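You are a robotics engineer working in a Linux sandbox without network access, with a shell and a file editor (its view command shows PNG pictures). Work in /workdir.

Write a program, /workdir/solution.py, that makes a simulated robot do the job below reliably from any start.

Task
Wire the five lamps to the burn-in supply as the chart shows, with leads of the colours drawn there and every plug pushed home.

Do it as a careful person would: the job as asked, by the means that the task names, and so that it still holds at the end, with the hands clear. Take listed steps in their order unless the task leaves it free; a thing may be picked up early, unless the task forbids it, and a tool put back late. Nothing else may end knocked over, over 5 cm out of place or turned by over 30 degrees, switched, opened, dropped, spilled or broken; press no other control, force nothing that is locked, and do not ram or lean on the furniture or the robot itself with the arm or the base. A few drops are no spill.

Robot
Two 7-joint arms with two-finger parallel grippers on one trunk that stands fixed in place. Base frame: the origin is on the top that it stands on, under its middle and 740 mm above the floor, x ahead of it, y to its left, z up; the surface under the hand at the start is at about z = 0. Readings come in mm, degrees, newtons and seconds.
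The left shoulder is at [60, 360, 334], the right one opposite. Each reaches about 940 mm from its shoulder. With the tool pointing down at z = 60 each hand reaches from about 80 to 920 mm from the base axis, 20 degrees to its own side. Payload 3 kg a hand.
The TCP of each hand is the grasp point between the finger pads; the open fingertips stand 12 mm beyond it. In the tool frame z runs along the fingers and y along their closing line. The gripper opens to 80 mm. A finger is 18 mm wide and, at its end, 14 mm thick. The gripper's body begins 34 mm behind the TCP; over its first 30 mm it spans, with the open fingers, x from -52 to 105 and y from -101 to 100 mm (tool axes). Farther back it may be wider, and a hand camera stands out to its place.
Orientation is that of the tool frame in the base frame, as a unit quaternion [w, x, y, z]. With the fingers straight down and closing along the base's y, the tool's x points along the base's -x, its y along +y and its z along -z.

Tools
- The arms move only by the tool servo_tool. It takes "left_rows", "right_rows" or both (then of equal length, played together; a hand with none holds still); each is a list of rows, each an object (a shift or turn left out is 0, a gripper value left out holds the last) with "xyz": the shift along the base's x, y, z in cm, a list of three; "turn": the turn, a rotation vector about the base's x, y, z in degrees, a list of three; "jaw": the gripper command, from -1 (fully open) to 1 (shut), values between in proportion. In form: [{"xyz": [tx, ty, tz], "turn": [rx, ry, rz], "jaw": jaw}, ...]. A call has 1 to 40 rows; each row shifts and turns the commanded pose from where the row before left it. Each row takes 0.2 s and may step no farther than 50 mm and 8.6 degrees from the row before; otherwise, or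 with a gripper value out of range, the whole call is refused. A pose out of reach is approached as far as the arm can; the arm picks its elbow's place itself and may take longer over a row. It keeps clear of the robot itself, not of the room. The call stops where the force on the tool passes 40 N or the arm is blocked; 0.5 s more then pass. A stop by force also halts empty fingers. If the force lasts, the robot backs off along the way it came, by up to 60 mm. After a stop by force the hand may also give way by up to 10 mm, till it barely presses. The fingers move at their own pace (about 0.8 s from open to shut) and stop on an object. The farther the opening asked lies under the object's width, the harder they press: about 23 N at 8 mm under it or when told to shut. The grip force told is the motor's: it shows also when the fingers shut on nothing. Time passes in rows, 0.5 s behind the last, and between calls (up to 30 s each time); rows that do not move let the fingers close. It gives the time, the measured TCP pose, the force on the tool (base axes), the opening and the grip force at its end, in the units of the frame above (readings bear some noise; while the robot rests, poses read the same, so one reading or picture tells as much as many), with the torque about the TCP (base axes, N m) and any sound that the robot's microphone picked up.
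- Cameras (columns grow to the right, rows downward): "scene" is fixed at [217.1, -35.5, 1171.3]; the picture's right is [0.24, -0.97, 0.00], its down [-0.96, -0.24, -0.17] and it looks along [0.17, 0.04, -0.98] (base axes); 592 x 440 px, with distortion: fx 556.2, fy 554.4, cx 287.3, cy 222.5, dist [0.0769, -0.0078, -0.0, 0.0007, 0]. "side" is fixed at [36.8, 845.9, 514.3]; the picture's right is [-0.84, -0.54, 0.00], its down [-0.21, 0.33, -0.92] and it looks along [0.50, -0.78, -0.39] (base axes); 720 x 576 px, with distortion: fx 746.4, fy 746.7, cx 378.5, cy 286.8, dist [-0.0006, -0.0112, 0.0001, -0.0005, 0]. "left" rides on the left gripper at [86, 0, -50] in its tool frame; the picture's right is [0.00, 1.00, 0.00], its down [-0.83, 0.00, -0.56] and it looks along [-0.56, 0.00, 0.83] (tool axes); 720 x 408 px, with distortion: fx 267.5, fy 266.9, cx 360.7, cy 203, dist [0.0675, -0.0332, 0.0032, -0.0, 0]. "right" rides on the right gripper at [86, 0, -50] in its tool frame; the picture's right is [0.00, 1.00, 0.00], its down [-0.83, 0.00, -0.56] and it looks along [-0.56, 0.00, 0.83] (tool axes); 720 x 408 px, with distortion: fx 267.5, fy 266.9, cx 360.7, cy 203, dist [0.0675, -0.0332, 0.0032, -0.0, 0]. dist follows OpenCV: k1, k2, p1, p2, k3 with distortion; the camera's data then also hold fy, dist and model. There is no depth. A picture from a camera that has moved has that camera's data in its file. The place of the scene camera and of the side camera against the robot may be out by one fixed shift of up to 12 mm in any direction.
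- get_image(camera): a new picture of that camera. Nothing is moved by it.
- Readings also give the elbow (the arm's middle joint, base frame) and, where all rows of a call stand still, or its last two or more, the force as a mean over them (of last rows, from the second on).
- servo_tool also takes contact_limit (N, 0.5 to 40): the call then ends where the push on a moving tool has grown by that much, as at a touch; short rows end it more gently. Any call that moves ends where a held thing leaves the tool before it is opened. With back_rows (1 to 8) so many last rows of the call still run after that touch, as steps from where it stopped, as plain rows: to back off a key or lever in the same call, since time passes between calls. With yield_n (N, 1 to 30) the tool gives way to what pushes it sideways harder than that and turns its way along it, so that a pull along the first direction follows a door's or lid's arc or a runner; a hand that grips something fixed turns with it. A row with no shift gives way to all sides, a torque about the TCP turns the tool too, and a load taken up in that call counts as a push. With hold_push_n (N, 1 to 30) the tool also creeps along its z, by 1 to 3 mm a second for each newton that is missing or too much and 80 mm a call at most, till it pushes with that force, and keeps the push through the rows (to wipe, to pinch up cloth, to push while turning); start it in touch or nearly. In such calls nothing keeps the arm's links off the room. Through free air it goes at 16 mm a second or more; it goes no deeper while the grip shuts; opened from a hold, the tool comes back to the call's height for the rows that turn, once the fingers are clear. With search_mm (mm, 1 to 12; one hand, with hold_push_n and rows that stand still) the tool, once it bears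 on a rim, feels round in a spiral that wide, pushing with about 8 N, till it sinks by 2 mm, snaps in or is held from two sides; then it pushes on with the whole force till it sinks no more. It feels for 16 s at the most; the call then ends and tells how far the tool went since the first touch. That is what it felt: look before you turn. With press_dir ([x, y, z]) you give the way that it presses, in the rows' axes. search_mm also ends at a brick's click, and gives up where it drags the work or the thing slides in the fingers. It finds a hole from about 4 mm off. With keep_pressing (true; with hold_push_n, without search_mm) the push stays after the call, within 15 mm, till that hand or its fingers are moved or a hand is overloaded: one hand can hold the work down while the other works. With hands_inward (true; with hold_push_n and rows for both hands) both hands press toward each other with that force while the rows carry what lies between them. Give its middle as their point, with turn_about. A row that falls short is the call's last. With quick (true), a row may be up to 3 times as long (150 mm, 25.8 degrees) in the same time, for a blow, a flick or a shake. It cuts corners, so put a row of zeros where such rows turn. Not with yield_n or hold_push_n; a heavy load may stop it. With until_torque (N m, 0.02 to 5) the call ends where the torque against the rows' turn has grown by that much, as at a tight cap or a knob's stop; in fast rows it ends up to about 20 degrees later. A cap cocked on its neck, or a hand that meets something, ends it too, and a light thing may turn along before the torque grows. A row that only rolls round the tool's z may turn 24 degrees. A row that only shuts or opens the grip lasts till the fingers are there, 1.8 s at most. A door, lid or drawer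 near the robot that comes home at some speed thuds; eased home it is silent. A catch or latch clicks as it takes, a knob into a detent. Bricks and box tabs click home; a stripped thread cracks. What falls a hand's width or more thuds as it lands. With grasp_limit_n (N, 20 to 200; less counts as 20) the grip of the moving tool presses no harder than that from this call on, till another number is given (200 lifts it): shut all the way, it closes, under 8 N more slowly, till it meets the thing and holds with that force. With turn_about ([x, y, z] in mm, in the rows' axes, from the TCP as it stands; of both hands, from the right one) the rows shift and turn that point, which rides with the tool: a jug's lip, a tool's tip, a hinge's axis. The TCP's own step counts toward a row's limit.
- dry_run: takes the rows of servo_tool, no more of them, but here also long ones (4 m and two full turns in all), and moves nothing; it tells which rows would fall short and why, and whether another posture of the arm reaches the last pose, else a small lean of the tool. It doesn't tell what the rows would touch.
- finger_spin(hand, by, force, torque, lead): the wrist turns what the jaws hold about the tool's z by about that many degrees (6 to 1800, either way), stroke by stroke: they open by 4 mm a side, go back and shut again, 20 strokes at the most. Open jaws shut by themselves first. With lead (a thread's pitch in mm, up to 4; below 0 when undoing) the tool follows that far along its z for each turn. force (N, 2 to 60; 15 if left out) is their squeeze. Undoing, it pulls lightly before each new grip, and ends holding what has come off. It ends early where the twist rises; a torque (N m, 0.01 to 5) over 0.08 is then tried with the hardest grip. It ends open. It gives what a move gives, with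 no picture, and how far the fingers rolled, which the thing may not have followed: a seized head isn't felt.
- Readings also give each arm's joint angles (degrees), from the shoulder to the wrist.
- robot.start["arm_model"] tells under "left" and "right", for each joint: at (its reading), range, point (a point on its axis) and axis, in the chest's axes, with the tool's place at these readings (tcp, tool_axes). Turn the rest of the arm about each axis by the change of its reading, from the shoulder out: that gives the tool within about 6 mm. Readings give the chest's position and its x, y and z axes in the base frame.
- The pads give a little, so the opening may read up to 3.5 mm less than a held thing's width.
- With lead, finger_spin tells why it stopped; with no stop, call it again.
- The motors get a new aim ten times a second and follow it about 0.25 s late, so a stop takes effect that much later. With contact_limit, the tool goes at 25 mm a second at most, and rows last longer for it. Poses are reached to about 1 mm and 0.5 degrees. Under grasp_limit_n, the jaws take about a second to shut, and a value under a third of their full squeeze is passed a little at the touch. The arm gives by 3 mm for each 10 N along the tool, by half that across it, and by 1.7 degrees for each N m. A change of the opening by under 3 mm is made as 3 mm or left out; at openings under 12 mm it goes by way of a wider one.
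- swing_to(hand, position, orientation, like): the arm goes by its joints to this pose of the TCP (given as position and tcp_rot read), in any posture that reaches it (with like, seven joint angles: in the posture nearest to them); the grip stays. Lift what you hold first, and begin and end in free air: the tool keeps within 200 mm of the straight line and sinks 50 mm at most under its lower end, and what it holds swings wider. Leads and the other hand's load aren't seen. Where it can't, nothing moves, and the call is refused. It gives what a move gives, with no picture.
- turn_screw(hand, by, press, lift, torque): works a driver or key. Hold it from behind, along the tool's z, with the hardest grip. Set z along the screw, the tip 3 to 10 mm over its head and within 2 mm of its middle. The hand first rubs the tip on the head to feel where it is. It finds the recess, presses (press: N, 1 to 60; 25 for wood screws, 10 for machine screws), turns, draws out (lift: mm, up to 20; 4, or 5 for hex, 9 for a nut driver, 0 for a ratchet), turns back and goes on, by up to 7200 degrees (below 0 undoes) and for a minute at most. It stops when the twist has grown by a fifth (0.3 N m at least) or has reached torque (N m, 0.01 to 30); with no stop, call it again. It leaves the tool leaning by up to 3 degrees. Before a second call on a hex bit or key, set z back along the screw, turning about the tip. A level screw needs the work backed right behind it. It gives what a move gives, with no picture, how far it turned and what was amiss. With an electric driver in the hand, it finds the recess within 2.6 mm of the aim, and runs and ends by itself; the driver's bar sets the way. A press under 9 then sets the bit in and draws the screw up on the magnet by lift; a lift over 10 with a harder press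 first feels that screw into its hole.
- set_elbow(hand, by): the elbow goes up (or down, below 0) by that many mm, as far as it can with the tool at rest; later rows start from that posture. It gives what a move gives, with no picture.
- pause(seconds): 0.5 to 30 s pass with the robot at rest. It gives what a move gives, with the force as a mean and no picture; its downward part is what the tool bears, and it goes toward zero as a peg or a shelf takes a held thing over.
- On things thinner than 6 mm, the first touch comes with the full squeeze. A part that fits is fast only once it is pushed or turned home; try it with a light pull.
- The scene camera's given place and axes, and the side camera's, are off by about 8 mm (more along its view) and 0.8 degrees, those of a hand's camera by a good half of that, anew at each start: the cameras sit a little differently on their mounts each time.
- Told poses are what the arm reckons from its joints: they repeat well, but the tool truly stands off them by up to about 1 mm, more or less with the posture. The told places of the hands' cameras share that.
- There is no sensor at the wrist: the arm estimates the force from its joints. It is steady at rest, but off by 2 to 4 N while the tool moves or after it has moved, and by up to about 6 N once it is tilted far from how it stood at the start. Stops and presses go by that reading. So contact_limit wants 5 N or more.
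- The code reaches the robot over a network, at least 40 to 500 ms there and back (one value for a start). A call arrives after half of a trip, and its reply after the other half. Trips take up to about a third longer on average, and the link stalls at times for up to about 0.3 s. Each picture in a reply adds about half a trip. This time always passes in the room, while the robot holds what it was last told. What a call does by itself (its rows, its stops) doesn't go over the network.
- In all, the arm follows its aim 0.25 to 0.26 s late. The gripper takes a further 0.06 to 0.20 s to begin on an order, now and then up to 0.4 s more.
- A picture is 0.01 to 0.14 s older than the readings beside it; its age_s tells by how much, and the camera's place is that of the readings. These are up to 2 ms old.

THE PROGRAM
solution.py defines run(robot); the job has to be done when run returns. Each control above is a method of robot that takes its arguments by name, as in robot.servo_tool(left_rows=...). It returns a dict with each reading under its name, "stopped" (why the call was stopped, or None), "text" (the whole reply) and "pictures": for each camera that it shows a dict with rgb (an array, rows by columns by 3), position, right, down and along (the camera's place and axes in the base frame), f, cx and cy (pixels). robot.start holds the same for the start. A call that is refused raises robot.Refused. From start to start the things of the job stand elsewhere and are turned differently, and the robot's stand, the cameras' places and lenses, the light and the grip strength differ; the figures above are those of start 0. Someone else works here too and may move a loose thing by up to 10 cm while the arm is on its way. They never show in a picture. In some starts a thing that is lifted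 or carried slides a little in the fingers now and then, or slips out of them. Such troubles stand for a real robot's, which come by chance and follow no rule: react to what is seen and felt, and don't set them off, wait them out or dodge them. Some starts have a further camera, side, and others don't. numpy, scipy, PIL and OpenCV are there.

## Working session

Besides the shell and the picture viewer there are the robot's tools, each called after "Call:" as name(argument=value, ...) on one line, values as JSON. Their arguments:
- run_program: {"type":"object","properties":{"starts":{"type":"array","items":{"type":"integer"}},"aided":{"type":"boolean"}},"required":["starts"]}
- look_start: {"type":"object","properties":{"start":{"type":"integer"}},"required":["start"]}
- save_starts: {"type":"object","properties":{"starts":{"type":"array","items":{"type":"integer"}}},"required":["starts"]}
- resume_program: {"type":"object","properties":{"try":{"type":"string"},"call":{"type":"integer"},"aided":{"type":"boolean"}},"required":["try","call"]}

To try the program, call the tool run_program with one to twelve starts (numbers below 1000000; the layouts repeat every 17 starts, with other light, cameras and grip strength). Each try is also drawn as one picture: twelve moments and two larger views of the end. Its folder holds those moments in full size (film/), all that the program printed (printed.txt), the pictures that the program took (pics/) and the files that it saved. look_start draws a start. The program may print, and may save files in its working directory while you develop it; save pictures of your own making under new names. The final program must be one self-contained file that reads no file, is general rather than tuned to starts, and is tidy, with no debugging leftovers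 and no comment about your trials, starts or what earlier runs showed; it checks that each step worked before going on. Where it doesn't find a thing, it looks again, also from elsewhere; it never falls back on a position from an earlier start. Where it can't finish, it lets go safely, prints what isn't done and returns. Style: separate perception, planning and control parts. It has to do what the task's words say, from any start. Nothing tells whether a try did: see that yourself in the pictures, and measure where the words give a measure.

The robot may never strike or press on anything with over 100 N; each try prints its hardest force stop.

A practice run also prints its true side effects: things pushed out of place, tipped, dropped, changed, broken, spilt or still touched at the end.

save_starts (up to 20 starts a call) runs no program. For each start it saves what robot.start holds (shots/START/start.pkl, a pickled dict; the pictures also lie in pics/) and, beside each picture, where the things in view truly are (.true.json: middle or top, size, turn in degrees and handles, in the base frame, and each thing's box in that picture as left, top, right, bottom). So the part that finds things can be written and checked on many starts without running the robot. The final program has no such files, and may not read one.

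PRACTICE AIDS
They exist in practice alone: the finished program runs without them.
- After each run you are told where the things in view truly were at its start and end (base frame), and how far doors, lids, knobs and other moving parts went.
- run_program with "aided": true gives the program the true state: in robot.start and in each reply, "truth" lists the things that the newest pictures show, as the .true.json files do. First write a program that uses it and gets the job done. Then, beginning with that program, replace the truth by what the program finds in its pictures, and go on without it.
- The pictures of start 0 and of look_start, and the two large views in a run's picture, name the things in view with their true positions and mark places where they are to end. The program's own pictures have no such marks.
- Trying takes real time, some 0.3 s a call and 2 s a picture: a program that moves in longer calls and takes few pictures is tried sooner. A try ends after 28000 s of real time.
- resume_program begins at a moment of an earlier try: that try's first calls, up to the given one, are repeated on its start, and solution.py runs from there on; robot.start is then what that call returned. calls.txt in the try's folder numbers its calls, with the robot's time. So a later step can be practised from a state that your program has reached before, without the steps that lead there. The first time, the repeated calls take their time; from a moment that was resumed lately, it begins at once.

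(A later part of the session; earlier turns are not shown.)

Call:
run_program(starts=[23,24,28,18,20,21,22,25,26,27], aided=true)

```text
start 23: the program ran to its end; ended at 2269 s after 647 calls; force stops 0; side effects: none; picture: runs/018_start23/film.png
truly, at the start (base frame, mm): red lead middle [341.0, 216.0, 3.0]; red plug middle [464.0, 216.0, 7.0], turned -108.0 degrees; red plug middle [450.0, 174.0, 7.0], turned -108.0 degrees; blue lead middle [251.0, 250.0, 3.0]; blue plug middle [371.0, 255.0, 7.0], turned -98.0 degrees; blue plug middle [365.0, 212.0, 7.0], turned -98.0 degrees; green lead middle [306.0, -332.0, 3.0]; green plug middle [416.0, -281.0, 7.0], turned -76.0 degrees; green plug middle [426.0, -324.0, 7.0], turned -76.0 degrees; black lead middle [293.0, 391.0, 3.0]; black plug middle [404.0, 439.0, 7.0], turned -77.0 degrees; black plug middle [413.0, 396.0, 7.0], turned -77.0 degrees; orange lead middle [347.0, -446.0, 3.0]; orange plug middle [452.0, -386.0, 7.0], turned -70.0 degrees; orange plug middle [466.0, -427.0, 7.0], turned -70.0 degrees; wiring chart middle [670.0, 373.0, 133.0], turned -95.0 degrees
truly, at the end (base frame, mm): red lead middle [319.0, 16.0, 36.0]; red plug middle [366.0, 80.0, 40.0], turned -89.0 degrees; red plug middle [445.0, 15.0, 97.0], turned 85.0 degrees; blue lead middle [324.0, 89.0, 35.0]; blue plug middle [366.0, 15.0, 40.0], turned -90.0 degrees; blue plug middle [445.0, 80.0, 97.0], turned 90.0 degrees; green lead middle [333.0, -142.0, 38.0]; green plug middle [445.0, -180.0, 97.0], turned -173.0 degrees; green plug middle [366.0, -51.0, 40.0], turned -89.0 degrees; black lead middle [323.0, -48.0, 27.0]; black plug middle [366.0, -115.0, 40.0], turned -90.0 degrees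; black plug middle [445.0, -50.0, 97.0], turned 90.0 degrees; orange lead middle [342.0, -91.0, 52.0]; orange plug middle [445.0, -115.0, 97.0], turned 96.0 degrees; orange plug middle [366.0, -180.0, 40.0], turned -91.0 degrees
inspect 0 [1.0, 1.0, 0.82, 0.69, 1.0, 1.0, 1.0, 1.0, 1.0, 1.0]
UNPLUG orange lamp
inspect 1 [0.97, 1.0, 0.67, 1.0, 1.0, 1.0, 1.0, 1.0]
MISSED orange False
MISSED orange False
MISSED orange False
MISSED orange False
MISSED orange False
MISSED orange False
MISSED orange False
MISSED orange True
inspect 0 [0.97, 1.0, 0.65, 1.0, 1.0, 1.0, 1.0, 1.0, 1.0, 1.0]
done in 24
real time 1561 cpu 91

start 24: the program ran to its end; ended at 2819 s after 886 calls; force stops 0; side effects: none; picture: runs/018_start24/film.png
truly, at the start (base frame, mm): red lead middle [410.0, 177.0, 3.0]; red plug middle [514.0, 222.0, 7.0], turned -64.0 degrees; red plug middle [533.0, 183.0, 7.0], turned -64.0 degrees; blue lead middle [268.0, 258.0, 3.0]; blue plug middle [382.0, 296.0, 7.0], turned -82.0 degrees; blue plug middle [388.0, 252.0, 7.0], turned -82.0 degrees; green lead middle [349.0, -257.0, 3.0]; green plug middle [469.0, -269.0, 7.0], turned -106.0 degrees; green plug middle [457.0, -311.0, 7.0], turned -106.0 degrees; black lead middle [285.0, 352.0, 3.0]; black plug middle [402.0, 380.0, 7.0], turned -87.0 degrees; black plug middle [404.0, 337.0, 7.0], turned -87.0 degrees; orange lead middle [427.0, -369.0, 3.0]; orange plug middle [537.0, -319.0, 7.0], turned -76.0 degrees; orange plug middle [547.0, -362.0, 7.0], turned -76.0 degrees; wiring chart middle [712.0, 343.0, 133.0], turned -90.0 degrees
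truly, at the end (base frame, mm): red lead middle [306.0, 30.0, 35.0]; red plug middle [366.0, 80.0, 40.0], turned -90.0 degrees; red plug middle [445.0, 15.0, 97.0], turned -22.0 degrees; blue lead middle [326.0, 86.0, 36.0]; blue plug middle [445.0, 80.0, 97.0], turned 91.0 degrees; blue plug middle [366.0, 15.0, 40.0], turned -90.0 degrees; green lead middle [322.0, -96.0, 56.0]; green plug middle [366.0, -50.0, 40.0], turned 90.0 degrees; green plug middle [445.0, -180.0, 97.0], turned 104.0 degrees; black lead middle [332.0, -54.0, 49.0]; black plug middle [366.0, -115.0, 39.0], turned -90.0 degrees; black plug middle [445.0, -50.0, 97.0], turned 90.0 degrees; orange lead middle [343.0, -187.0, 34.0]; orange plug middle [445.0, -115.0, 97.0], turned 90.0 degrees; orange plug middle [366.0, -180.0, 40.0], turned -91.0 degrees
FAILED lay green
inspect 0 [1.0, 1.0, 1.0, 1.0, 1.0, 0.81, 0.88, 0.52, 1.0, 1.0]
inspect 1 [0.98, 1.0, 1.0, 1.0, 1.0, 0.86, 0.98, 0.61, 1.0]
inspect 1 [0.96, 1.0, 1.0, 1.0, 1.0, 1.0, 0.95, 0.6, 1.0]
MISSED green False
UNPLUG green supply
MISSED green True
MISSED green False
MISSED green False
MISSED green False
UNPLUG green supply
inspect 0 [1.0, 1.0, 1.0, 1.0, 1.0, 1.0, 0.62, 1.0, 1.0, 1.0]
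done in 28
real time 1960 cpu 77

start 28: the program ran to its end; ended at 2438 s after 876 calls; force stops 0; side effects: none; picture: runs/018_start28/film.png
truly, at the start (base frame, mm): red lead middle [257.0, 167.0, 4.0]; red plug middle [360.0, 226.0, 7.0], turned -74.0 degrees; red plug middle [373.0, 184.0, 7.0], turned -74.0 degrees; blue lead middle [168.0, 155.0, 3.0]; blue plug middle [279.0, 199.0, 7.0], turned -79.0 degrees; blue plug middle [288.0, 156.0, 7.0], turned -79.0 degrees; green lead middle [314.0, -265.0, 4.0]; green plug middle [421.0, -290.0, 7.0], turned -123.0 degrees; green plug middle [420.0, -336.0, 7.0], turned -119.0 degrees; black lead middle [355.0, 253.0, 3.0]; black plug middle [448.0, 278.0, 7.0], turned -53.0 degrees; black plug middle [475.0, 243.0, 7.0], turned -53.0 degrees; orange lead middle [372.0, -308.0, 3.0]; orange plug middle [483.0, -355.0, 7.0], turned -124.0 degrees; orange plug middle [458.0, -391.0, 7.0], turned -123.0 degrees; wiring chart middle [636.0, 306.0, 133.0], turned -86.0 degrees
truly, at the end (base frame, mm): red lead middle [257.0, 167.0, 4.0]; red plug middle [362.0, 226.0, 7.0], turned -74.0 degrees; red plug middle [373.0, 184.0, 7.0], turned -74.0 degrees; blue lead middle [168.0, 155.0, 3.0]; blue plug middle [279.0, 199.0, 7.0], turned -79.0 degrees; blue plug middle [288.0, 155.0, 7.0], turned -79.0 degrees; green lead middle [260.0, 90.0, 15.0]; green plug middle [350.0, 264.0, 8.0], turned -24.0 degrees; green plug middle [316.0, -50.0, 40.0], turned -91.0 degrees; black lead middle [274.0, 26.0, 11.0]; black plug middle [316.0, -115.0, 40.0], turned -91.0 degrees; black plug middle [164.0, 124.0, 9.0], turned 127.0 degrees; orange lead middle [300.0, -199.0, 38.0];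 orange plug middle [316.0, -180.0, 40.0], turned -90.0 degrees; orange plug middle [396.0, -115.0, 98.0], turned 90.0 degrees
Not done: too many attempts failed. Leads not known to be wired: red green blue black
real time 1561 cpu 110

start 18: the program ran to its end; ended at 1814 s after 656 calls; force stops 1, the hardest at 40 N; side effects: none; picture: runs/018_start18/film.png
truly, at the start (base frame, mm): red lead middle [338.0, 140.0, 3.0]; red plug middle [441.0, 202.0, 7.0], turned -70.0 degrees; red plug middle [457.0, 160.0, 7.0], turned -70.0 degrees; blue lead middle [284.0, 329.0, 3.0]; blue plug middle [402.0, 310.0, 7.0], turned -110.0 degrees; blue plug middle [387.0, 268.0, 7.0], turned -110.0 degrees; green lead middle [449.0, -272.0, 3.0]; green plug middle [572.0, -262.0, 7.0], turned -109.0 degrees; green plug middle [557.0, -304.0, 7.0], turned -109.0 degrees; black lead middle [310.0, 426.0, 3.0]; black plug middle [430.0, 439.0, 7.0], turned -94.0 degrees; black plug middle [427.0, 395.0, 7.0], turned -94.0 degrees; orange lead middle [311.0, -394.0, 3.0]; orange plug middle [431.0, -396.0, 7.0], turned -101.0 degrees; orange plug middle [423.0, -439.0, 7.0], turned -101.0 degrees; wiring chart middle [670.0, 254.0, 133.0], turned -79.0 degrees
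truly, at the end (base frame, mm): red lead middle [340.0, 12.0, 34.0]; red plug middle [446.0, 15.0, 97.0], turned -91.0 degrees; red plug middle [366.0, 80.0, 40.0], turned -90.0 degrees; blue lead middle [312.0, 81.0, 35.0]; blue plug middle [445.0, 80.0, 97.0], turned -140.0 degrees; blue plug middle [366.0, 15.0, 40.0], turned -92.0 degrees; green lead middle [320.0, -149.0, 48.0]; green plug middle [445.0, -180.0, 97.0], turned 91.0 degrees; green plug middle [365.0, -51.0, 40.0], turned -88.0 degrees; black lead middle [321.0, -40.0, 32.0]; black plug middle [366.0, -115.0, 40.0], turned -90.0 degrees; black plug middle [445.0, -50.0, 97.0], turned 90.0 degrees; orange lead middle [349.0, -184.0, 36.0]; orange plug middle [364.0, -181.0, 39.0], turned -85.0 degrees; orange plug middle [445.0, -115.0, 97.0], turned 80.0 degrees
inspect 0 [1.0, 0.98, 1.0, 1.0, 1.0, 1.0, 1.0, 1.0, 1.0, 0.52]
inspect 1 [1.0, 0.96, 1.0, 1.0, 1.0, 0.95, 1.0, 1.0, 1.0, 0.45]
inspect 1 [1.0, 0.56, 1.0, 1.0, 1.0, 0.93, 1.0, 1.0, 1.0, 0.49]
inspect 0 [1.0, 0.58, 1.0, 1.0, 1.0, 0.96, 1.0, 1.0, 1.0, 0.49]
done in 15
real time 1303 cpu 32

start 20: the program ran to its end; ended at 1319 s after 419 calls; force stops 1, the hardest at 40 N; side effects: none; picture: runs/018_start20/film.png
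truly, at the start (base frame, mm): red lead middle [343.0, 215.0, 3.0]; red plug middle [463.0, 217.0, 7.0], turned -100.0 degrees; red plug middle [456.0, 174.0, 7.0], turned -100.0 degrees; blue lead middle [276.0, 349.0, 4.0]; blue plug middle [391.0, 314.0, 7.0], turned -115.0 degrees; blue plug middle [370.0, 275.0, 7.0], turned -118.0 degrees; green lead middle [296.0, -266.0, 3.0]; green plug middle [415.0, -283.0, 7.0], turned -108.0 degrees; green plug middle [401.0, -324.0, 7.0], turned -108.0 degrees; black lead middle [266.0, 380.0, 6.0]; black plug middle [373.0, 432.0, 7.0], turned -75.0 degrees; black plug middle [389.0, 380.0, 7.0], turned -84.0 degrees; orange lead middle [401.0, -374.0, 3.0]; orange plug middle [521.0, -364.0, 7.0], turned -96.0 degrees; orange plug middle [516.0, -408.0, 7.0], turned -96.0 degrees; wiring chart middle [659.0, 351.0, 133.0], turned -79.0 degrees
truly, at the end (base frame, mm): red lead middle [347.0, 96.0, 36.0]; red plug middle [366.0, 80.0, 40.0], turned -90.0 degrees; red plug middle [445.0, 15.0, 97.0], turned 90.0 degrees; blue lead middle [311.0, 81.0, 34.0]; blue plug middle [445.0, 80.0, 97.0], turned -99.0 degrees; blue plug middle [366.0, 15.0, 40.0], turned -90.0 degrees; green lead middle [313.0, -132.0, 52.0]; green plug middle [445.0, -180.0, 97.0], turned -92.0 degrees; green plug middle [366.0, -50.0, 40.0], turned 90.0 degrees; black lead middle [327.0, -140.0, 60.0]; black plug middle [366.0, -115.0, 40.0], turned -91.0 degrees; black plug middle [445.0, -50.0, 97.0], turned -121.0 degrees; orange lead middle [347.0, -199.0, 36.0]; orange plug middle [366.0, -180.0, 40.0], turned -90.0 degrees; orange plug middle [445.0, -115.0, 97.0], turned 87.0 degrees
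inspect 0 [1.0, 0.41, 1.0, 0.86, 1.0, 1.0, 1.0, 1.0, 1.0, 1.0]
done in 13
real time 1001 cpu 33

start 21: the program ran to its end; ended at 2265 s after 740 calls; force stops 3, the hardest at 40 N; side effects: none; picture: runs/018_start21/film.png
truly, at the start (base frame, mm): red lead middle [217.0, 60.0, 3.0]; red plug middle [327.0, 107.0, 7.0], turned -77.0 degrees; red plug middle [337.0, 64.0, 7.0], turned -77.0 degrees; blue lead middle [410.0, 280.0, 3.0]; blue plug middle [524.0, 318.0, 7.0], turned -82.0 degrees; blue plug middle [530.0, 274.0, 7.0], turned -82.0 degrees; green lead middle [373.0, -334.0, 4.0]; green plug middle [472.0, -268.0, 7.0], turned -60.0 degrees; green plug middle [489.0, -303.0, 7.0], turned -68.0 degrees; black lead middle [398.0, 497.0, 3.0]; black plug middle [510.0, 452.0, 7.0], turned -123.0 degrees; black plug middle [486.0, 415.0, 7.0], turned -123.0 degrees; orange lead middle [318.0, -392.0, 4.0]; orange plug middle [440.0, -396.0, 7.0], turned -99.0 degrees; orange plug middle [427.0, -443.0, 7.0], turned -105.0 degrees; wiring chart middle [701.0, 306.0, 133.0], turned -86.0 degrees
truly, at the end (base frame, mm): red lead middle [322.0, 7.0, 37.0]; red plug middle [445.0, 15.0, 97.0], turned -90.0 degrees; red plug middle [366.0, 80.0, 40.0], turned -90.0 degrees; blue lead middle [312.0, 81.0, 35.0]; blue plug middle [446.0, 80.0, 97.0], turned -180.0 degrees; blue plug middle [366.0, 15.0, 40.0], turned -90.0 degrees; green lead middle [321.0, -108.0, 42.0]; green plug middle [445.0, -180.0, 97.0], turned -91.0 degrees; green plug middle [366.0, -50.0, 40.0], turned -92.0 degrees; black lead middle [342.0, -53.0, 46.0]; black plug middle [366.0, -115.0, 40.0], turned -93.0 degrees; black plug middle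 [445.0, -50.0, 97.0], turned -2.0 degrees; orange lead middle [352.0, -188.0, 37.0]; orange plug middle [445.0, -115.0, 97.0], turned -91.0 degrees; orange plug middle [365.0, -180.0, 39.0], turned 89.0 degrees
inspect 0 [1.0, 0.57, 1.0, 1.0, 1.0, 1.0, 0.43, 1.0, 1.0, 1.0]
UNPLUG black lamp
inspect 1 [1.0, 0.5, 1.0, 1.0, 1.0, 0.99, 1.0, 1.0]
inspect 0 [1.0, 0.53, 1.0, 1.0, 1.0, 0.97, 1.0, 1.0, 1.0, 0.68]
inspect 1 [1.0, 0.66, 1.0, 1.0, 1.0, 0.84, 1.0, 1.0, 1.0, 0.45]
inspect 0 [1.0, 0.44, 1.0, 1.0, 1.0, 0.96, 1.0, 1.0, 1.0, 0.62]
done in 20
real time 1704 cpu 62

start 22: the program ran to its end; ended at 1207 s after 385 calls; force stops 0; side effects: none; picture: runs/018_start22/film.png
truly, at the start (base frame, mm): red lead middle [237.0, 158.0, 3.0]; red plug middle [337.0, 224.0, 7.0], turned -67.0 degrees; red plug middle [354.0, 184.0, 7.0], turned -67.0 degrees; blue lead middle [280.0, 302.0, 3.0]; blue plug middle [399.0, 314.0, 7.0], turned -95.0 degrees; blue plug middle [396.0, 270.0, 7.0], turned -95.0 degrees; green lead middle [325.0, -279.0, 3.0]; green plug middle [447.0, -266.0, 7.0], turned -106.0 degrees; green plug middle [435.0, -308.0, 7.0], turned -107.0 degrees; black lead middle [293.0, 432.0, 3.0]; black plug middle [413.0, 443.0, 7.0], turned -95.0 degrees; black plug middle [409.0, 400.0, 7.0], turned -95.0 degrees; orange lead middle [306.0, -379.0, 3.0]; orange plug middle [426.0, -387.0, 7.0], turned -104.0 degrees; orange plug middle [415.0, -430.0, 7.0], turned -104.0 degrees; wiring chart middle [597.0, 272.0, 133.0], turned -82.0 degrees
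truly, at the end (base frame, mm): red lead middle [264.0, 21.0, 35.0]; red plug middle [316.0, 80.0, 40.0], turned -90.0 degrees; red plug middle [395.0, 15.0, 97.0], turned 5.0 degrees; blue lead middle [267.0, 84.0, 38.0]; blue plug middle [395.0, 80.0, 97.0], turned 92.0 degrees; blue plug middle [316.0, 15.0, 40.0], turned -90.0 degrees; green lead middle [275.0, -142.0, 39.0]; green plug middle [395.0, -180.0, 97.0], turned -169.0 degrees; green plug middle [316.0, -51.0, 40.0], turned -89.0 degrees; black lead middle [264.0, -43.0, 37.0]; black plug middle [316.0, -115.0, 40.0], turned -90.0 degrees; black plug middle [395.0, -50.0, 97.0], turned 90.0 degrees; orange lead middle [301.0, -202.0, 37.0]; orange plug middle [316.0, -180.0, 40.0], turned -89.0 degrees; orange plug middle [395.0, -115.0, 97.0], turned 90.0 degrees
inspect 0 [1.0, 1.0, 1.0, 1.0, 1.0, 0.99, 0.62, 0.56, 1.0, 1.0]
done in 11
real time 917 cpu 30

start 25: the program ran to its end; ended at 2979 s after 1033 calls; force stops 4, the hardest at 40 N; side effects: none; picture: runs/018_start25/film.png
truly, at the start (base frame, mm): red lead middle [228.0, 96.0, 3.0]; red plug middle [306.0, 187.0, 7.0], turned -51.0 degrees; red plug middle [334.0, 153.0, 7.0], turned -51.0 degrees; blue lead middle [297.0, 226.0, 3.0]; blue plug middle [395.0, 296.0, 7.0], turned -65.0 degrees; blue plug middle [413.0, 256.0, 7.0], turned -65.0 degrees; green lead middle [459.0, -267.0, 3.0]; green plug middle [583.0, -268.0, 7.0], turned -122.0 degrees; green plug middle [560.0, -306.0, 7.0], turned -122.0 degrees; black lead middle [263.0, 437.0, 3.0]; black plug middle [380.0, 406.0, 7.0], turned -116.0 degrees; black plug middle [361.0, 366.0, 7.0], turned -116.0 degrees; orange lead middle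 [323.0, -461.0, 3.0]; orange plug middle [430.0, -407.0, 7.0], turned -74.0 degrees; orange plug middle [443.0, -449.0, 7.0], turned -74.0 degrees; wiring chart middle [689.0, 354.0, 133.0], turned -97.0 degrees
truly, at the end (base frame, mm): red lead middle [332.0, 1.0, 39.0]; red plug middle [446.0, 15.0, 98.0], turned -154.0 degrees; red plug middle [366.0, 80.0, 40.0], turned -90.0 degrees; blue lead middle [321.0, 81.0, 38.0]; blue plug middle [446.0, 80.0, 97.0], turned 91.0 degrees; blue plug middle [366.0, 16.0, 40.0], turned -92.0 degrees; green lead middle [344.0, -99.0, 67.0]; green plug middle [446.0, -180.0, 98.0], turned 90.0 degrees; green plug middle [366.0, -50.0, 40.0], turned -91.0 degrees; black lead middle [368.0, -127.0, 56.0]; black plug middle [365.0, -115.0, 40.0], turned -92.0 degrees; black plug middle [445.0, -50.0, 97.0], turned -58.0 degrees; orange lead middle [367.0, -141.0, 47.0]; orange plug middle [445.0, -115.0, 97.0], turned 123.0 degrees; orange plug middle [366.0, -180.0, 40.0], turned 152.0 degrees
inspect 0 [1.0, 1.0, 1.0, 1.0, 0.85, 0.97, 0.64, 1.0, 1.0, 1.0]
MISSED orange True
MISSED orange True
MISSED orange True
FAILED lay orange
MISSED orange True
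MISSED orange False
UNPLUG orange lamp
inspect 1 [1.0, 1.0, 1.0, 1.0, 1.0, 1.0, 0.64, 1.0]
MISSED orange True
REGRIP
FAILED push orange supply
inspect 0 [1.0, 0.73, 1.0, 1.0, 0.86, 1.0, 0.55, 1.0, 0.91, 1.0]
UNPLUG black lamp
MISSED black False
MISSED black False
MISSED black False
inspect 1 [1.0, 0.76, 1.0, 1.0, 1.0, 1.0, 1.0, 1.0]
inspect 0 [1.0, 0.87, 1.0, 1.0, 1.0, 1.0, 1.0, 1.0, 0.34, 0.62]
done in 35
real time 2239 cpu 108

start 26: the program ran to its end; ended at 3311 s after 783 calls; force stops 0; side effects: bi orange a on the floor; bi orange b on the floor; picture: runs/018_start26/film.png
truly, at the start (base frame, mm): red lead middle [311.0, 131.0, 3.0]; red plug middle [429.0, 106.0, 7.0], turned -112.0 degrees; red plug middle [412.0, 66.0, 7.0], turned -112.0 degrees; blue lead middle [253.0, 204.0, 3.0]; blue plug middle [369.0, 231.0, 7.0], turned -87.0 degrees; blue plug middle [372.0, 188.0, 7.0], turned -90.0 degrees; green lead middle [429.0, -466.0, 3.0]; green plug middle [525.0, -466.0, 7.0], turned -68.0 degrees; green plug middle [542.0, -506.0, 7.0], turned -68.0 degrees; black lead middle [252.0, 275.0, 3.0]; black plug middle [366.0, 314.0, 7.0], turned -82.0 degrees; black plug middle [372.0, 270.0, 7.0], turned -82.0 degrees; orange lead middle [329.0, -526.0, 3.0]; orange plug middle [444.0, -489.0, 7.0], turned -83.0 degrees; orange plug middle [449.0, -533.0, 7.0], turned -83.0 degrees; wiring chart middle [636.0, 228.0, 133.0], turned -81.0 degrees
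truly, at the end (base frame, mm): red lead middle [301.0, 0.0, 38.0]; red plug middle [316.0, -20.0, 40.0], turned 128.0 degrees; red plug middle [396.0, -85.0, 98.0], turned 90.0 degrees; blue lead middle [259.0, -21.0, 42.0]; blue plug middle [396.0, -20.0, 98.0], turned 94.0 degrees; blue plug middle [316.0, -85.0, 40.0], turned -90.0 degrees; green lead middle [242.0, 8.0, 27.0]; green plug middle [262.0, 167.0, 8.0], turned 31.0 degrees; green plug middle [312.0, -149.0, 40.0], turned -93.0 degrees; black lead middle [259.0, -147.0, 38.0]; black plug middle [396.0, -150.0, 98.0], turned -90.0 degrees; black plug middle [316.0, -215.0, 40.0], turned -90.0 degrees; orange lead middle [234.0, 698.0, -729.0]; orange plug middle [142.0, 726.0, -732.0], turned 9.0 degrees; orange plug middle [324.0, 668.0, -733.0], turned -43.0 degrees
FAILED carry black supply
FAILED carry orange supply
FAILED carry orange supply
FAILED carry orange supply
FAILED lay orange
FAILED carry orange supply
FAILED carry orange supply
FAILED carry orange supply
FAILED lay orange
MISSED orange False
FAILED lay orange
FAILED carry orange supply
FAILED carry orange supply
MISSED orange False
MISSED orange False
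MISSED orange False
MISSED orange False
Not done: no way was found to take the remaining leads. Leads not known to be wired: orange green
real time 2607 cpu 174

start 27: the program ran to its end; ended at 2078 s after 636 calls; force stops 0; side effects: none; picture: runs/018_start27/film.png
truly, at the start (base frame, mm): red lead middle [407.0, 241.0, 3.0]; red plug middle [520.0, 290.0, 7.0], turned -87.0 degrees; red plug middle [522.0, 246.0, 7.0], turned -87.0 degrees; blue lead middle [280.0, 275.0, 4.0]; blue plug middle [387.0, 329.0, 7.0], turned -70.0 degrees; blue plug middle [400.0, 288.0, 7.0], turned -74.0 degrees; green lead middle [463.0, -309.0, 3.0]; green plug middle [582.0, -328.0, 7.0], turned -110.0 degrees; green plug middle [567.0, -370.0, 7.0], turned -110.0 degrees; black lead middle [340.0, 352.0, 3.0]; black plug middle [433.0, 428.0, 7.0], turned -61.0 degrees; black plug middle [455.0, 390.0, 7.0], turned -61.0 degrees; orange lead middle [374.0, -275.0, 4.0]; orange plug middle [491.0, -314.0, 7.0], turned -128.0 degrees; orange plug middle [464.0, -348.0, 7.0], turned -128.0 degrees; wiring chart middle [692.0, 317.0, 133.0], turned -96.0 degrees
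truly, at the end (base frame, mm): red lead middle [324.0, 50.0, 39.0]; red plug middle [366.0, 80.0, 40.0], turned -90.0 degrees; red plug middle [446.0, 15.0, 98.0], turned -97.0 degrees; blue lead middle [347.0, 67.0, 37.0]; blue plug middle [366.0, 15.0, 40.0], turned -90.0 degrees; blue plug middle [446.0, 80.0, 98.0], turned -75.0 degrees; green lead middle [319.0, -143.0, 47.0]; green plug middle [445.0, -180.0, 97.0], turned 179.0 degrees; green plug middle [366.0, -51.0, 40.0], turned -88.0 degrees; black lead middle [323.0, -47.0, 29.0]; black plug middle [366.0, -115.0, 40.0], turned -90.0 degrees; black plug middle [445.0, -50.0, 97.0], turned 90.0 degrees; orange lead middle [305.0, -125.0, 36.0]; orange plug middle [445.0, -115.0, 97.0], turned -168.0 degrees; orange plug middle [366.0, -180.0, 40.0], turned -90.0 degrees
inspect 0 [1.0, 0.41, 1.0, 1.0, 1.0, 0.69, 1.0, 1.0, 1.0, 1.0]
MISSED red False
MISSED red False
FAILED lay red
MISSED red False
UNPLUG red lamp
inspect 1 [0.99, 0.4, 1.0, 1.0, 1.0, 0.67, 1.0, 1.0, 0.72]
inspect 0 [0.95, 0.34, 1.0, 1.0, 1.0, 0.48, 1.0, 1.0, 0.69, 1.0]
done in 20
real time 1483 cpu 61
```

```bash
cd /workdir; for s in 23 18 27; do echo "== $s"; awk '/^inspect/{f=1} f' runs/018_start$s/log.txt | grep -v -E "image|dry| swing" | sed -E 's/j=\[[^]]*\]//; s/stops so far.*//' | cut -c1-190 | head -48; done
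```

```text
== 23
inspect 0 [1.0, 1.0, 0.82, 0.69, 1.0, 1.0, 1.0, 1.0, 1.0, 1.0]
 reseat ('red', 'supply')
  #264 servo l t=996 p=[360.0, 79.5, 112.0] F=[-0.2, -0.5, -0.3] w=28.3 
  #265 servo l t=998 p=[360.2, 79.5, 64.8] F=[-0.3, -0.4, 1.2] w=28.3 
  #266 servo l t=1000 p=[360.1, 79.5, 52.3] F=[0.9, 0.4, 2.1] w=28.3 
  #267 servo l t=1003 p=[360.4, 79.1, 48.2] F=[-1.1, -1.0, 2.6] w=28.3 
  #268 servo l t=1005 p=[360.3, 79.5, 47.7] F=[-1.1, 1.3, 3.3] w=13.2 
  #269 servo l t=1007 p=[360.6, 79.9, 47.6] F=[-21.9, 3.6, 9.2] w=13.0 
  #270 servo l t=1010 p=[360.4, 79.9, 48.1] F=[-1.7, -0.8, 3.8] w=28.1 
  #271 servo l t=1012 p=[352.0, 79.5, 107.0] F=[0.0, -1.1, -0.5] w=28.1 
 reseat ('orange', 'supply')
  #272 servo l t=1017 p=[360.7, -180.7, 112.2] F=[-1.5, 0.5, -1.0] w=28.1 
  #273 servo l t=1019 p=[361.2, -180.0, 66.0] F=[-0.3, -0.2, 2.2] w=28.3 
  #274 servo l t=1021 p=[362.2, -180.5, 57.4] F=[-0.2, 1.8, 3.7] w=28.5  stopped in row 2 (left hand): the force on the tool changed by as much as was asked; the commanded pose now lies on t
  #275 servo l t=1024 p=[361.6, -180.0, 55.4] F=[-0.4, 0.8, 3.8] w=28.3  stopped in row 9 (left hand): the force on the tool changed by as much as was asked; the commanded pose now lies on t
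  #276 servo l t=1025 p=[361.5, -179.8, 55.9] F=[-0.5, 0.9, 3.0] w=28.3 
  #277 servo l t=1028 p=[360.8, -180.3, 58.6] F=[-5.3, 2.4, 8.6] w=5.4 
  #278 servo l t=1031 p=[360.4, -179.6, 61.1] F=[-0.6, -0.6, 0.3] w=28.1 
  #279 servo l t=1033 p=[346.3, -179.8, 115.4] F=[0.6, -1.1, 0.2] w=28.1 
  #280 servo l t=1036 p=[320.8, -50.8, 380.0] F=[0.7, -0.1, 0.3] w=80.0 
  #282 servo l t=1042 p=[430.5, 299.4, 379.6] F=[1.4, -1.0, 0.0] w=80.0 
  #285 servo r t=1051 p=[431.8, -400.5, 379.8] F=[-0.2, -0.1, -0.3] w=80.0 
 scene []
  #288 servo l t=1064 p=[321.7, -50.8, 380.9] F=[0.3, 0.0, 0.9] w=80.0 
  #290 servo l t=1069 p=[431.6, 299.4, 380.7] F=[1.7, -0.7, 0.4] w=80.0 
  #292 servo l t=1074 p=[641.6, 200.1, 380.4] F=[-0.5, 0.9, -0.1] w=80.0 
  #294 servo l t=1079 p=[432.0, 509.8, 380.2] F=[0.9, -1.1, -0.8] w=80.0 
  #297 servo r t=1089 p=[430.3, -399.9, 380.0] F=[0.1, 0.0, 1.5] w=80.0 
  #299 servo r t=1094 p=[639.3, -300.1, 379.2] F=[0.5, 0.5, -0.3] w=80.0 
  #301 servo r t=1100 p=[429.9, -610.2, 380.0] F=[0.9, 0.0, -0.4] w=80.0 
 scene []
UNPLUG orange lamp
  #304 servo r t=1112 p=[440.5, -116.0, 169.5] F=[-0.3, 1.7, -0.4] w=28.2 
  #305 servo r t=1114 p=[441.0, -115.7, 122.3] F=[1.1, 0.8, 1.0] w=28.2 
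  #306 servo r t=1116 p=[440.9, -115.6, 109.7] F=[0.6, 0.7, 0.4] w=28.2 
  #307 servo r t=1119 p=[440.8, -115.2, 105.6] F=[0.8, 1.6, 0.5] w=28.2 
  #308 servo r t=1121 p=[440.6, -115.3, 104.5] F=[1.3, -0.7, -0.1] w=14.1 
  #309 servo r t=1123 p=[414.9, -115.4, 104.4] F=[0.2, 0.7, -0.1] w=13.9  heard: pop
  #311 servo r t=1152 p=[299.3, -386.9, 437.7] F=[1.0, 5.4, -8.3] w=14.5  stopped in row 18 (right hand): the force on the tool changed by as much as was asked; the commanded pose now lies o
  #312 servo r t=1163 p=[299.7, -387.1, 222.3] F=[0.4, -0.2, 1.0] w=14.5  right hand out of reach, approached as far as the arm can: row 6 (row 6: the arm would meet the robot's body; short 
  #313 servo r t=1165 p=[299.6, -387.1, 222.2] F=[0.4, -0.2, 1.0] w=28.5  heard: thud
  #314 servo r t=1167 p=[298.9, -387.2, 282.1] F=[0.2, 1.0, 0.1] w=28.5 
  #315 servo r t=1171 p=[445.2, -50.9, 329.8] F=[0.5, 0.1, 0.0] w=79.5 
inspect 1 [0.97, 1.0, 0.67, 1.0, 1.0, 1.0, 1.0, 1.0]
 reseat ('black', 'lamp')
  #317 servo r t=1176 p=[440.6, -51.0, 170.3] F=[1.5, 1.2, 0.6] w=28.6 
  #318 servo r t=1178 p=[440.5, -51.0, 123.4] F=[1.1, -0.2, 0.1] w=28.6 
  #319 servo r t=1179 p=[440.9, -51.0, 110.5] F=[0.0, 1.1, 1.4] w=28.6 
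== 18
inspect 0 [1.0, 0.98, 1.0, 1.0, 1.0, 1.0, 1.0, 1.0, 1.0, 0.52]
 reseat ('red', 'supply')
  #303 servo l t=992 p=[361.9, 78.1, 111.8] F=[-0.9, -1.7, 1.0] w=28.2 
  #304 servo l t=994 p=[362.1, 78.0, 64.6] F=[-1.2, -1.8, -0.2] w=28.2 
  #305 servo l t=995 p=[362.5, 78.8, 51.6] F=[-2.2, -1.7, 2.3] w=28.2 
  #306 servo l t=997 p=[362.0, 78.4, 47.0] F=[-2.3, -2.0, 3.8] w=28.2 
  #307 servo l t=999 p=[361.8, 79.5, 47.2] F=[-2.9, 1.0, 2.8] w=13.0 
  #308 servo l t=1001 p=[362.0, 79.5, 47.3] F=[-20.8, 2.7, 9.9] w=13.0 
  #309 servo l t=1003 p=[361.9, 79.5, 47.6] F=[-1.8, -2.6, 2.7] w=28.0 
  #310 servo l t=1005 p=[352.6, 77.6, 106.8] F=[-0.9, -2.3, -1.4] w=28.0 
 reseat ('orange', 'supply')
  #311 servo l t=1010 p=[360.9, -181.0, 112.4] F=[-1.3, -1.9, 0.4] w=28.0 
  #312 servo l t=1012 p=[360.8, -181.0, 65.6] F=[-1.2, -1.9, 2.9] w=28.0 
  #313 servo l t=1013 p=[360.9, -180.3, 55.5] F=[-2.5, -0.5, 8.1] w=28.2 
  #314 servo l t=1015 p=[361.1, -180.7, 51.0] F=[-4.3, 0.7, 10.4] w=28.2 
  #315 servo l t=1017 p=[361.7, -179.0, 53.7] F=[-4.7, 3.0, 6.3] w=15.0  heard: pop 
  #316 servo l t=1019 p=[361.0, -179.2, 54.9] F=[-1.2, -1.7, 1.5] w=27.8  
  #317 servo l t=1021 p=[347.6, -179.0, 110.9] F=[-1.0, -1.8, -1.7] w=27.8  
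 reseat ('green', 'supply')
  #318 servo l t=1023 p=[346.9, -179.2, 337.0] F=[0.0, -1.4, 0.1] w=27.8  
  #320 servo r t=1034 p=[359.4, -52.2, 112.8] F=[0.3, 1.8, 1.0] w=28.2  
  #321 servo r t=1035 p=[359.9, -51.2, 65.8] F=[0.7, 1.2, 0.8] w=28.2  
  #322 servo r t=1037 p=[359.9, -52.4, 53.3] F=[-0.4, 1.5, 2.2] w=28.2  
  #323 servo r t=1039 p=[359.9, -52.0, 48.9] F=[0.3, 1.4, 3.3] w=28.2  
  #324 servo r t=1045 p=[359.2, -50.8, 48.8] F=[-2.5, 3.3, 5.0] w=13.5  
  #325 servo r t=1047 p=[359.7, -50.6, 48.4] F=[-23.9, 1.1, 7.4] w=13.8  
  #326 servo r t=1049 p=[358.5, -50.6, 48.9] F=[1.7, 1.6, 2.4] w=27.8  
  #327 servo r t=1051 p=[351.9, -52.4, 107.9] F=[0.9, 0.3, 0.7] w=27.8  
 reseat ('blue', 'supply')
  #328 servo r t=1053 p=[352.5, -52.7, 340.0] F=[-0.5, 0.6, 1.9] w=27.8  
  #330 servo l t=1065 p=[360.7, 13.9, 112.6] F=[-1.0, -2.2, 0.2] w=27.8  
  #331 servo l t=1066 p=[361.3, 13.6, 65.5] F=[-2.0, -0.5, 1.4] w=27.8  
  #332 servo l t=1068 p=[361.1, 13.3, 52.9] F=[-2.0, -0.7, 1.0] w=27.8  
  #333 servo l t=1070 p=[361.1, 13.7, 48.0] F=[-1.6, -1.6, 2.4] w=27.8  
  #334 servo l t=1072 p=[361.1, 14.9, 48.2] F=[-2.3, 1.1, 1.5] w=12.8  
  #335 servo l t=1074 p=[361.3, 14.9, 48.3] F=[-22.6, 4.4, 6.5] w=12.8  
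  #336 servo l t=1075 p=[361.2, 15.0, 48.6] F=[-1.8, -2.3, 1.1] w=27.8  
  #337 servo l t=1077 p=[352.2, 13.2, 107.5] F=[-2.5, -1.7, -1.9] w=27.8  
 reseat ('black', 'supply')
  #338 servo l t=1081 p=[361.5, -115.2, 113.0] F=[-1.4, -1.7, 0.1] w=27.8  
  #339 servo l t=1082 p=[360.6, -115.3, 65.7] F=[-1.6, -2.7, 0.8] w=27.8  
  #340 servo l t=1084 p=[361.1, -115.1, 52.2] F=[-1.9, -2.2, 1.6] w=27.8  
  #341 servo l t=1087 p=[360.8, -114.9, 47.6] F=[-1.2, -2.4, 3.0] w=27.8  heard: snap 
  #342 servo l t=1089 p=[360.6, -115.1, 47.6] F=[-1.6, -2.5, 2.4] w=13.0  
  #343 servo l t=1091 p=[360.9, -115.0, 47.3] F=[-23.4, 3.3, 8.3] w=13.0  
  #344 servo l t=1093 p=[360.7, -114.9, 47.6] F=[-2.3, -2.5, 2.6] w=28.0  
  #345 servo l t=1094 p=[353.7, -114.9, 106.8] F=[-1.6, -2.0, 0.0] w=28.0  
 reseat ('red', 'lamp')
== 27
inspect 0 [1.0, 0.41, 1.0, 1.0, 1.0, 0.69, 1.0, 1.0, 1.0, 1.0]
 reseat ('red', 'supply')
  #289 servo l t=1040 p=[360.4, 81.0, 113.4] F=[0.8, -0.4, -0.2] w=28.2 
  #290 servo l t=1042 p=[360.9, 80.1, 66.2] F=[0.7, -2.0, 0.0] w=28.2 
  #291 servo l t=1044 p=[360.7, 79.2, 55.0] F=[3.3, -3.5, 5.6] w=28.4 
  #292 servo l t=1046 p=[361.4, 78.3, 53.4] F=[2.2, -1.7, 4.7] w=28.5  stopped in row 8 (left hand): the force on the tool changed by as much as was asked; the commanded pose now lies on the
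  #293 servo l t=1048 p=[360.9, 78.7, 53.9] F=[2.1, -2.4, 3.7] w=28.1 
  #294 servo l t=1050 p=[360.6, 78.1, 56.1] F=[-2.8, -1.2, 11.2] w=3.5 
  #295 servo l t=1058 p=[359.9, 77.2, 58.0] F=[0.4, -1.9, 0.5] w=28.3 
  #296 servo l t=1060 p=[346.7, 78.7, 113.0] F=[-0.3, -0.1, -1.0] w=28.6 
  #297 servo l t=1063 p=[318.9, -49.4, 380.3] F=[-0.1, -0.3, -0.6] w=79.8 
  #299 servo l t=1068 p=[428.8, 300.6, 380.0] F=[1.1, 0.6, -0.8] w=79.8 
  #302 servo r t=1079 p=[430.5, -400.2, 379.5] F=[-3.0, -0.5, -1.0] w=80.0 
 scene [('red', 363.0, 89.0, 3, 0.7, 32)]
 tow Hold(colour='red', hand='right', pose=Pose(xyz=array([316.3,  86.6,  14.7]), yaw=10.153024667370119, pitch=-15.0), opening=32.0, cost=3.336614418029785, place=array([311.7,  86.7,   7. 
  #306 servo r t=1093 p=[316.5, 86.2, 144.0] F=[-2.7, 1.0, -0.1] w=80.0 
  #307 servo r t=1094 p=[316.7, 85.8, 108.5] F=[-2.8, -0.9, -0.3] w=80.0 
  close Hold(colour='red', hand='right', pose=Pose(xyz=array([317. ,  82.9,  14.7]), yaw=-38.56261804491909, pitch=-15.0), opening=36.0, cost=26.891249, place=array([312.5,  84.1,   2. ]), y
MISSED red False
  #309 servo r t=1099 p=[320.0, -50.5, 378.9] F=[0.9, 1.1, -1.1] w=80.0 
  #311 servo r t=1103 p=[430.2, -401.1, 379.1] F=[-1.1, 0.3, -2.4] w=80.0 
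  #314 servo l t=1112 p=[430.5, 300.1, 379.8] F=[1.5, 0.6, -0.5] w=79.8 
 scene [('red', 363.0, 89.0, 3, 0.71, 32)]
 tow Hold(colour='red', hand='left', pose=Pose(xyz=array([315.9,  86.6,  14.7]), yaw=8.243307723319546, pitch=-15.0), opening=32.0, cost=4.776614418029785, place=array([311.3,  86.9,   7. ])
  #318 servo l t=1125 p=[317.9, 86.3, 109.7] F=[0.6, -1.4, -0.1] w=79.8 
  close Hold(colour='red', hand='left', pose=Pose(xyz=array([317.4,  82.8,  14.7]), yaw=-27.036558545454568, pitch=-15.0), opening=32.0, cost=26.233306060474046, place=array([312.9,  84. ,  
MISSED red False
  #320 servo l t=1130 p=[321.8, -51.2, 379.5] F=[-0.2, -1.9, -1.1] w=79.8 
  #322 servo l t=1134 p=[431.8, 299.4, 379.4] F=[0.5, -1.7, -1.7] w=79.8 
  #325 servo r t=1143 p=[430.7, -399.6, 379.9] F=[-1.8, -2.4, -0.3] w=80.0 
 scene [('red', 363.0, 89.0, 3, 0.69, 42)]
 tow Hold(colour='red', hand='right', pose=Pose(xyz=array([364.7, 137.5,  15.4]), yaw=143.83369916976903, pitch=32.0), opening=28.0, cost=3.29672872761492, place=array([364.4, 137.7,   7. ])
  #329 servo r t=1158 p=[365.4, 138.1, 178.7] F=[-3.1, 1.6, -1.3] w=80.0 
  #330 servo r t=1159 p=[366.2, 137.4, 108.5] F=[-4.6, 0.8, -2.1] w=80.0 
  close Hold(colour='red', hand='right', pose=Pose(xyz=array([367.1, 145.3,  15.4]), yaw=149.26282561137134, pitch=32.0), opening=44.0, cost=3.228194326053913, place=array([362.7, 138.6,   2
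  #332 servo r t=1162 p=[368.5, 145.8, 32.1] F=[-4.6, -0.3, 0.7] w=44.0 
  #333 servo r t=1164 p=[368.8, 146.0, 15.6] F=[-3.5, 0.3, -1.6] w=44.0 
  #334 servo r t=1166 p=[368.9, 146.1, 15.1] F=[-3.2, -0.1, -1.8] w=44.0  stopped in row 5 (right hand): the force on the tool changed by as much as was asked; the commanded pose now lies on
  #335 servo r t=1167 p=[368.9, 146.1, 16.1] F=[-3.7, -1.7, -3.4] w=44.0 
  #336 servo r t=1169 p=[368.8, 146.1, 16.1] F=[-4.2, -1.7, -3.5] w=3.0 
  #337 servo r t=1181 p=[245.4, 30.0, 110.0] F=[3.2, 0.1, -0.9] w=2.9  stopped in row 22 (right hand): the force on the tool changed by as much as was asked; the commanded pose now lies on t
FAILED lay red
  #338 servo r t=1191 p=[365.6, 145.9, 54.9] F=[-3.9, 0.5, -0.9] w=2.9 
  #339 servo r t=1192 p=[365.8, 146.3, 55.3] F=[-4.1, -0.4, -1.1] w=27.9 
  #340 servo r t=1194 p=[366.2, 146.1, 115.6] F=[-4.6, 0.0, -1.7] w=27.9 
  #341 servo r t=1201 p=[318.4, -49.0, 379.8] F=[-0.6, -0.3, -1.4] w=80.0 
  #343 servo r t=1205 p=[427.8, -399.0, 379.7] F=[-1.7, -0.3, -0.1] w=80.0 
  #346 servo l t=1214 p=[430.3, 300.2, 380.1] F=[0.2, 0.4, 0.8] w=79.8 
```

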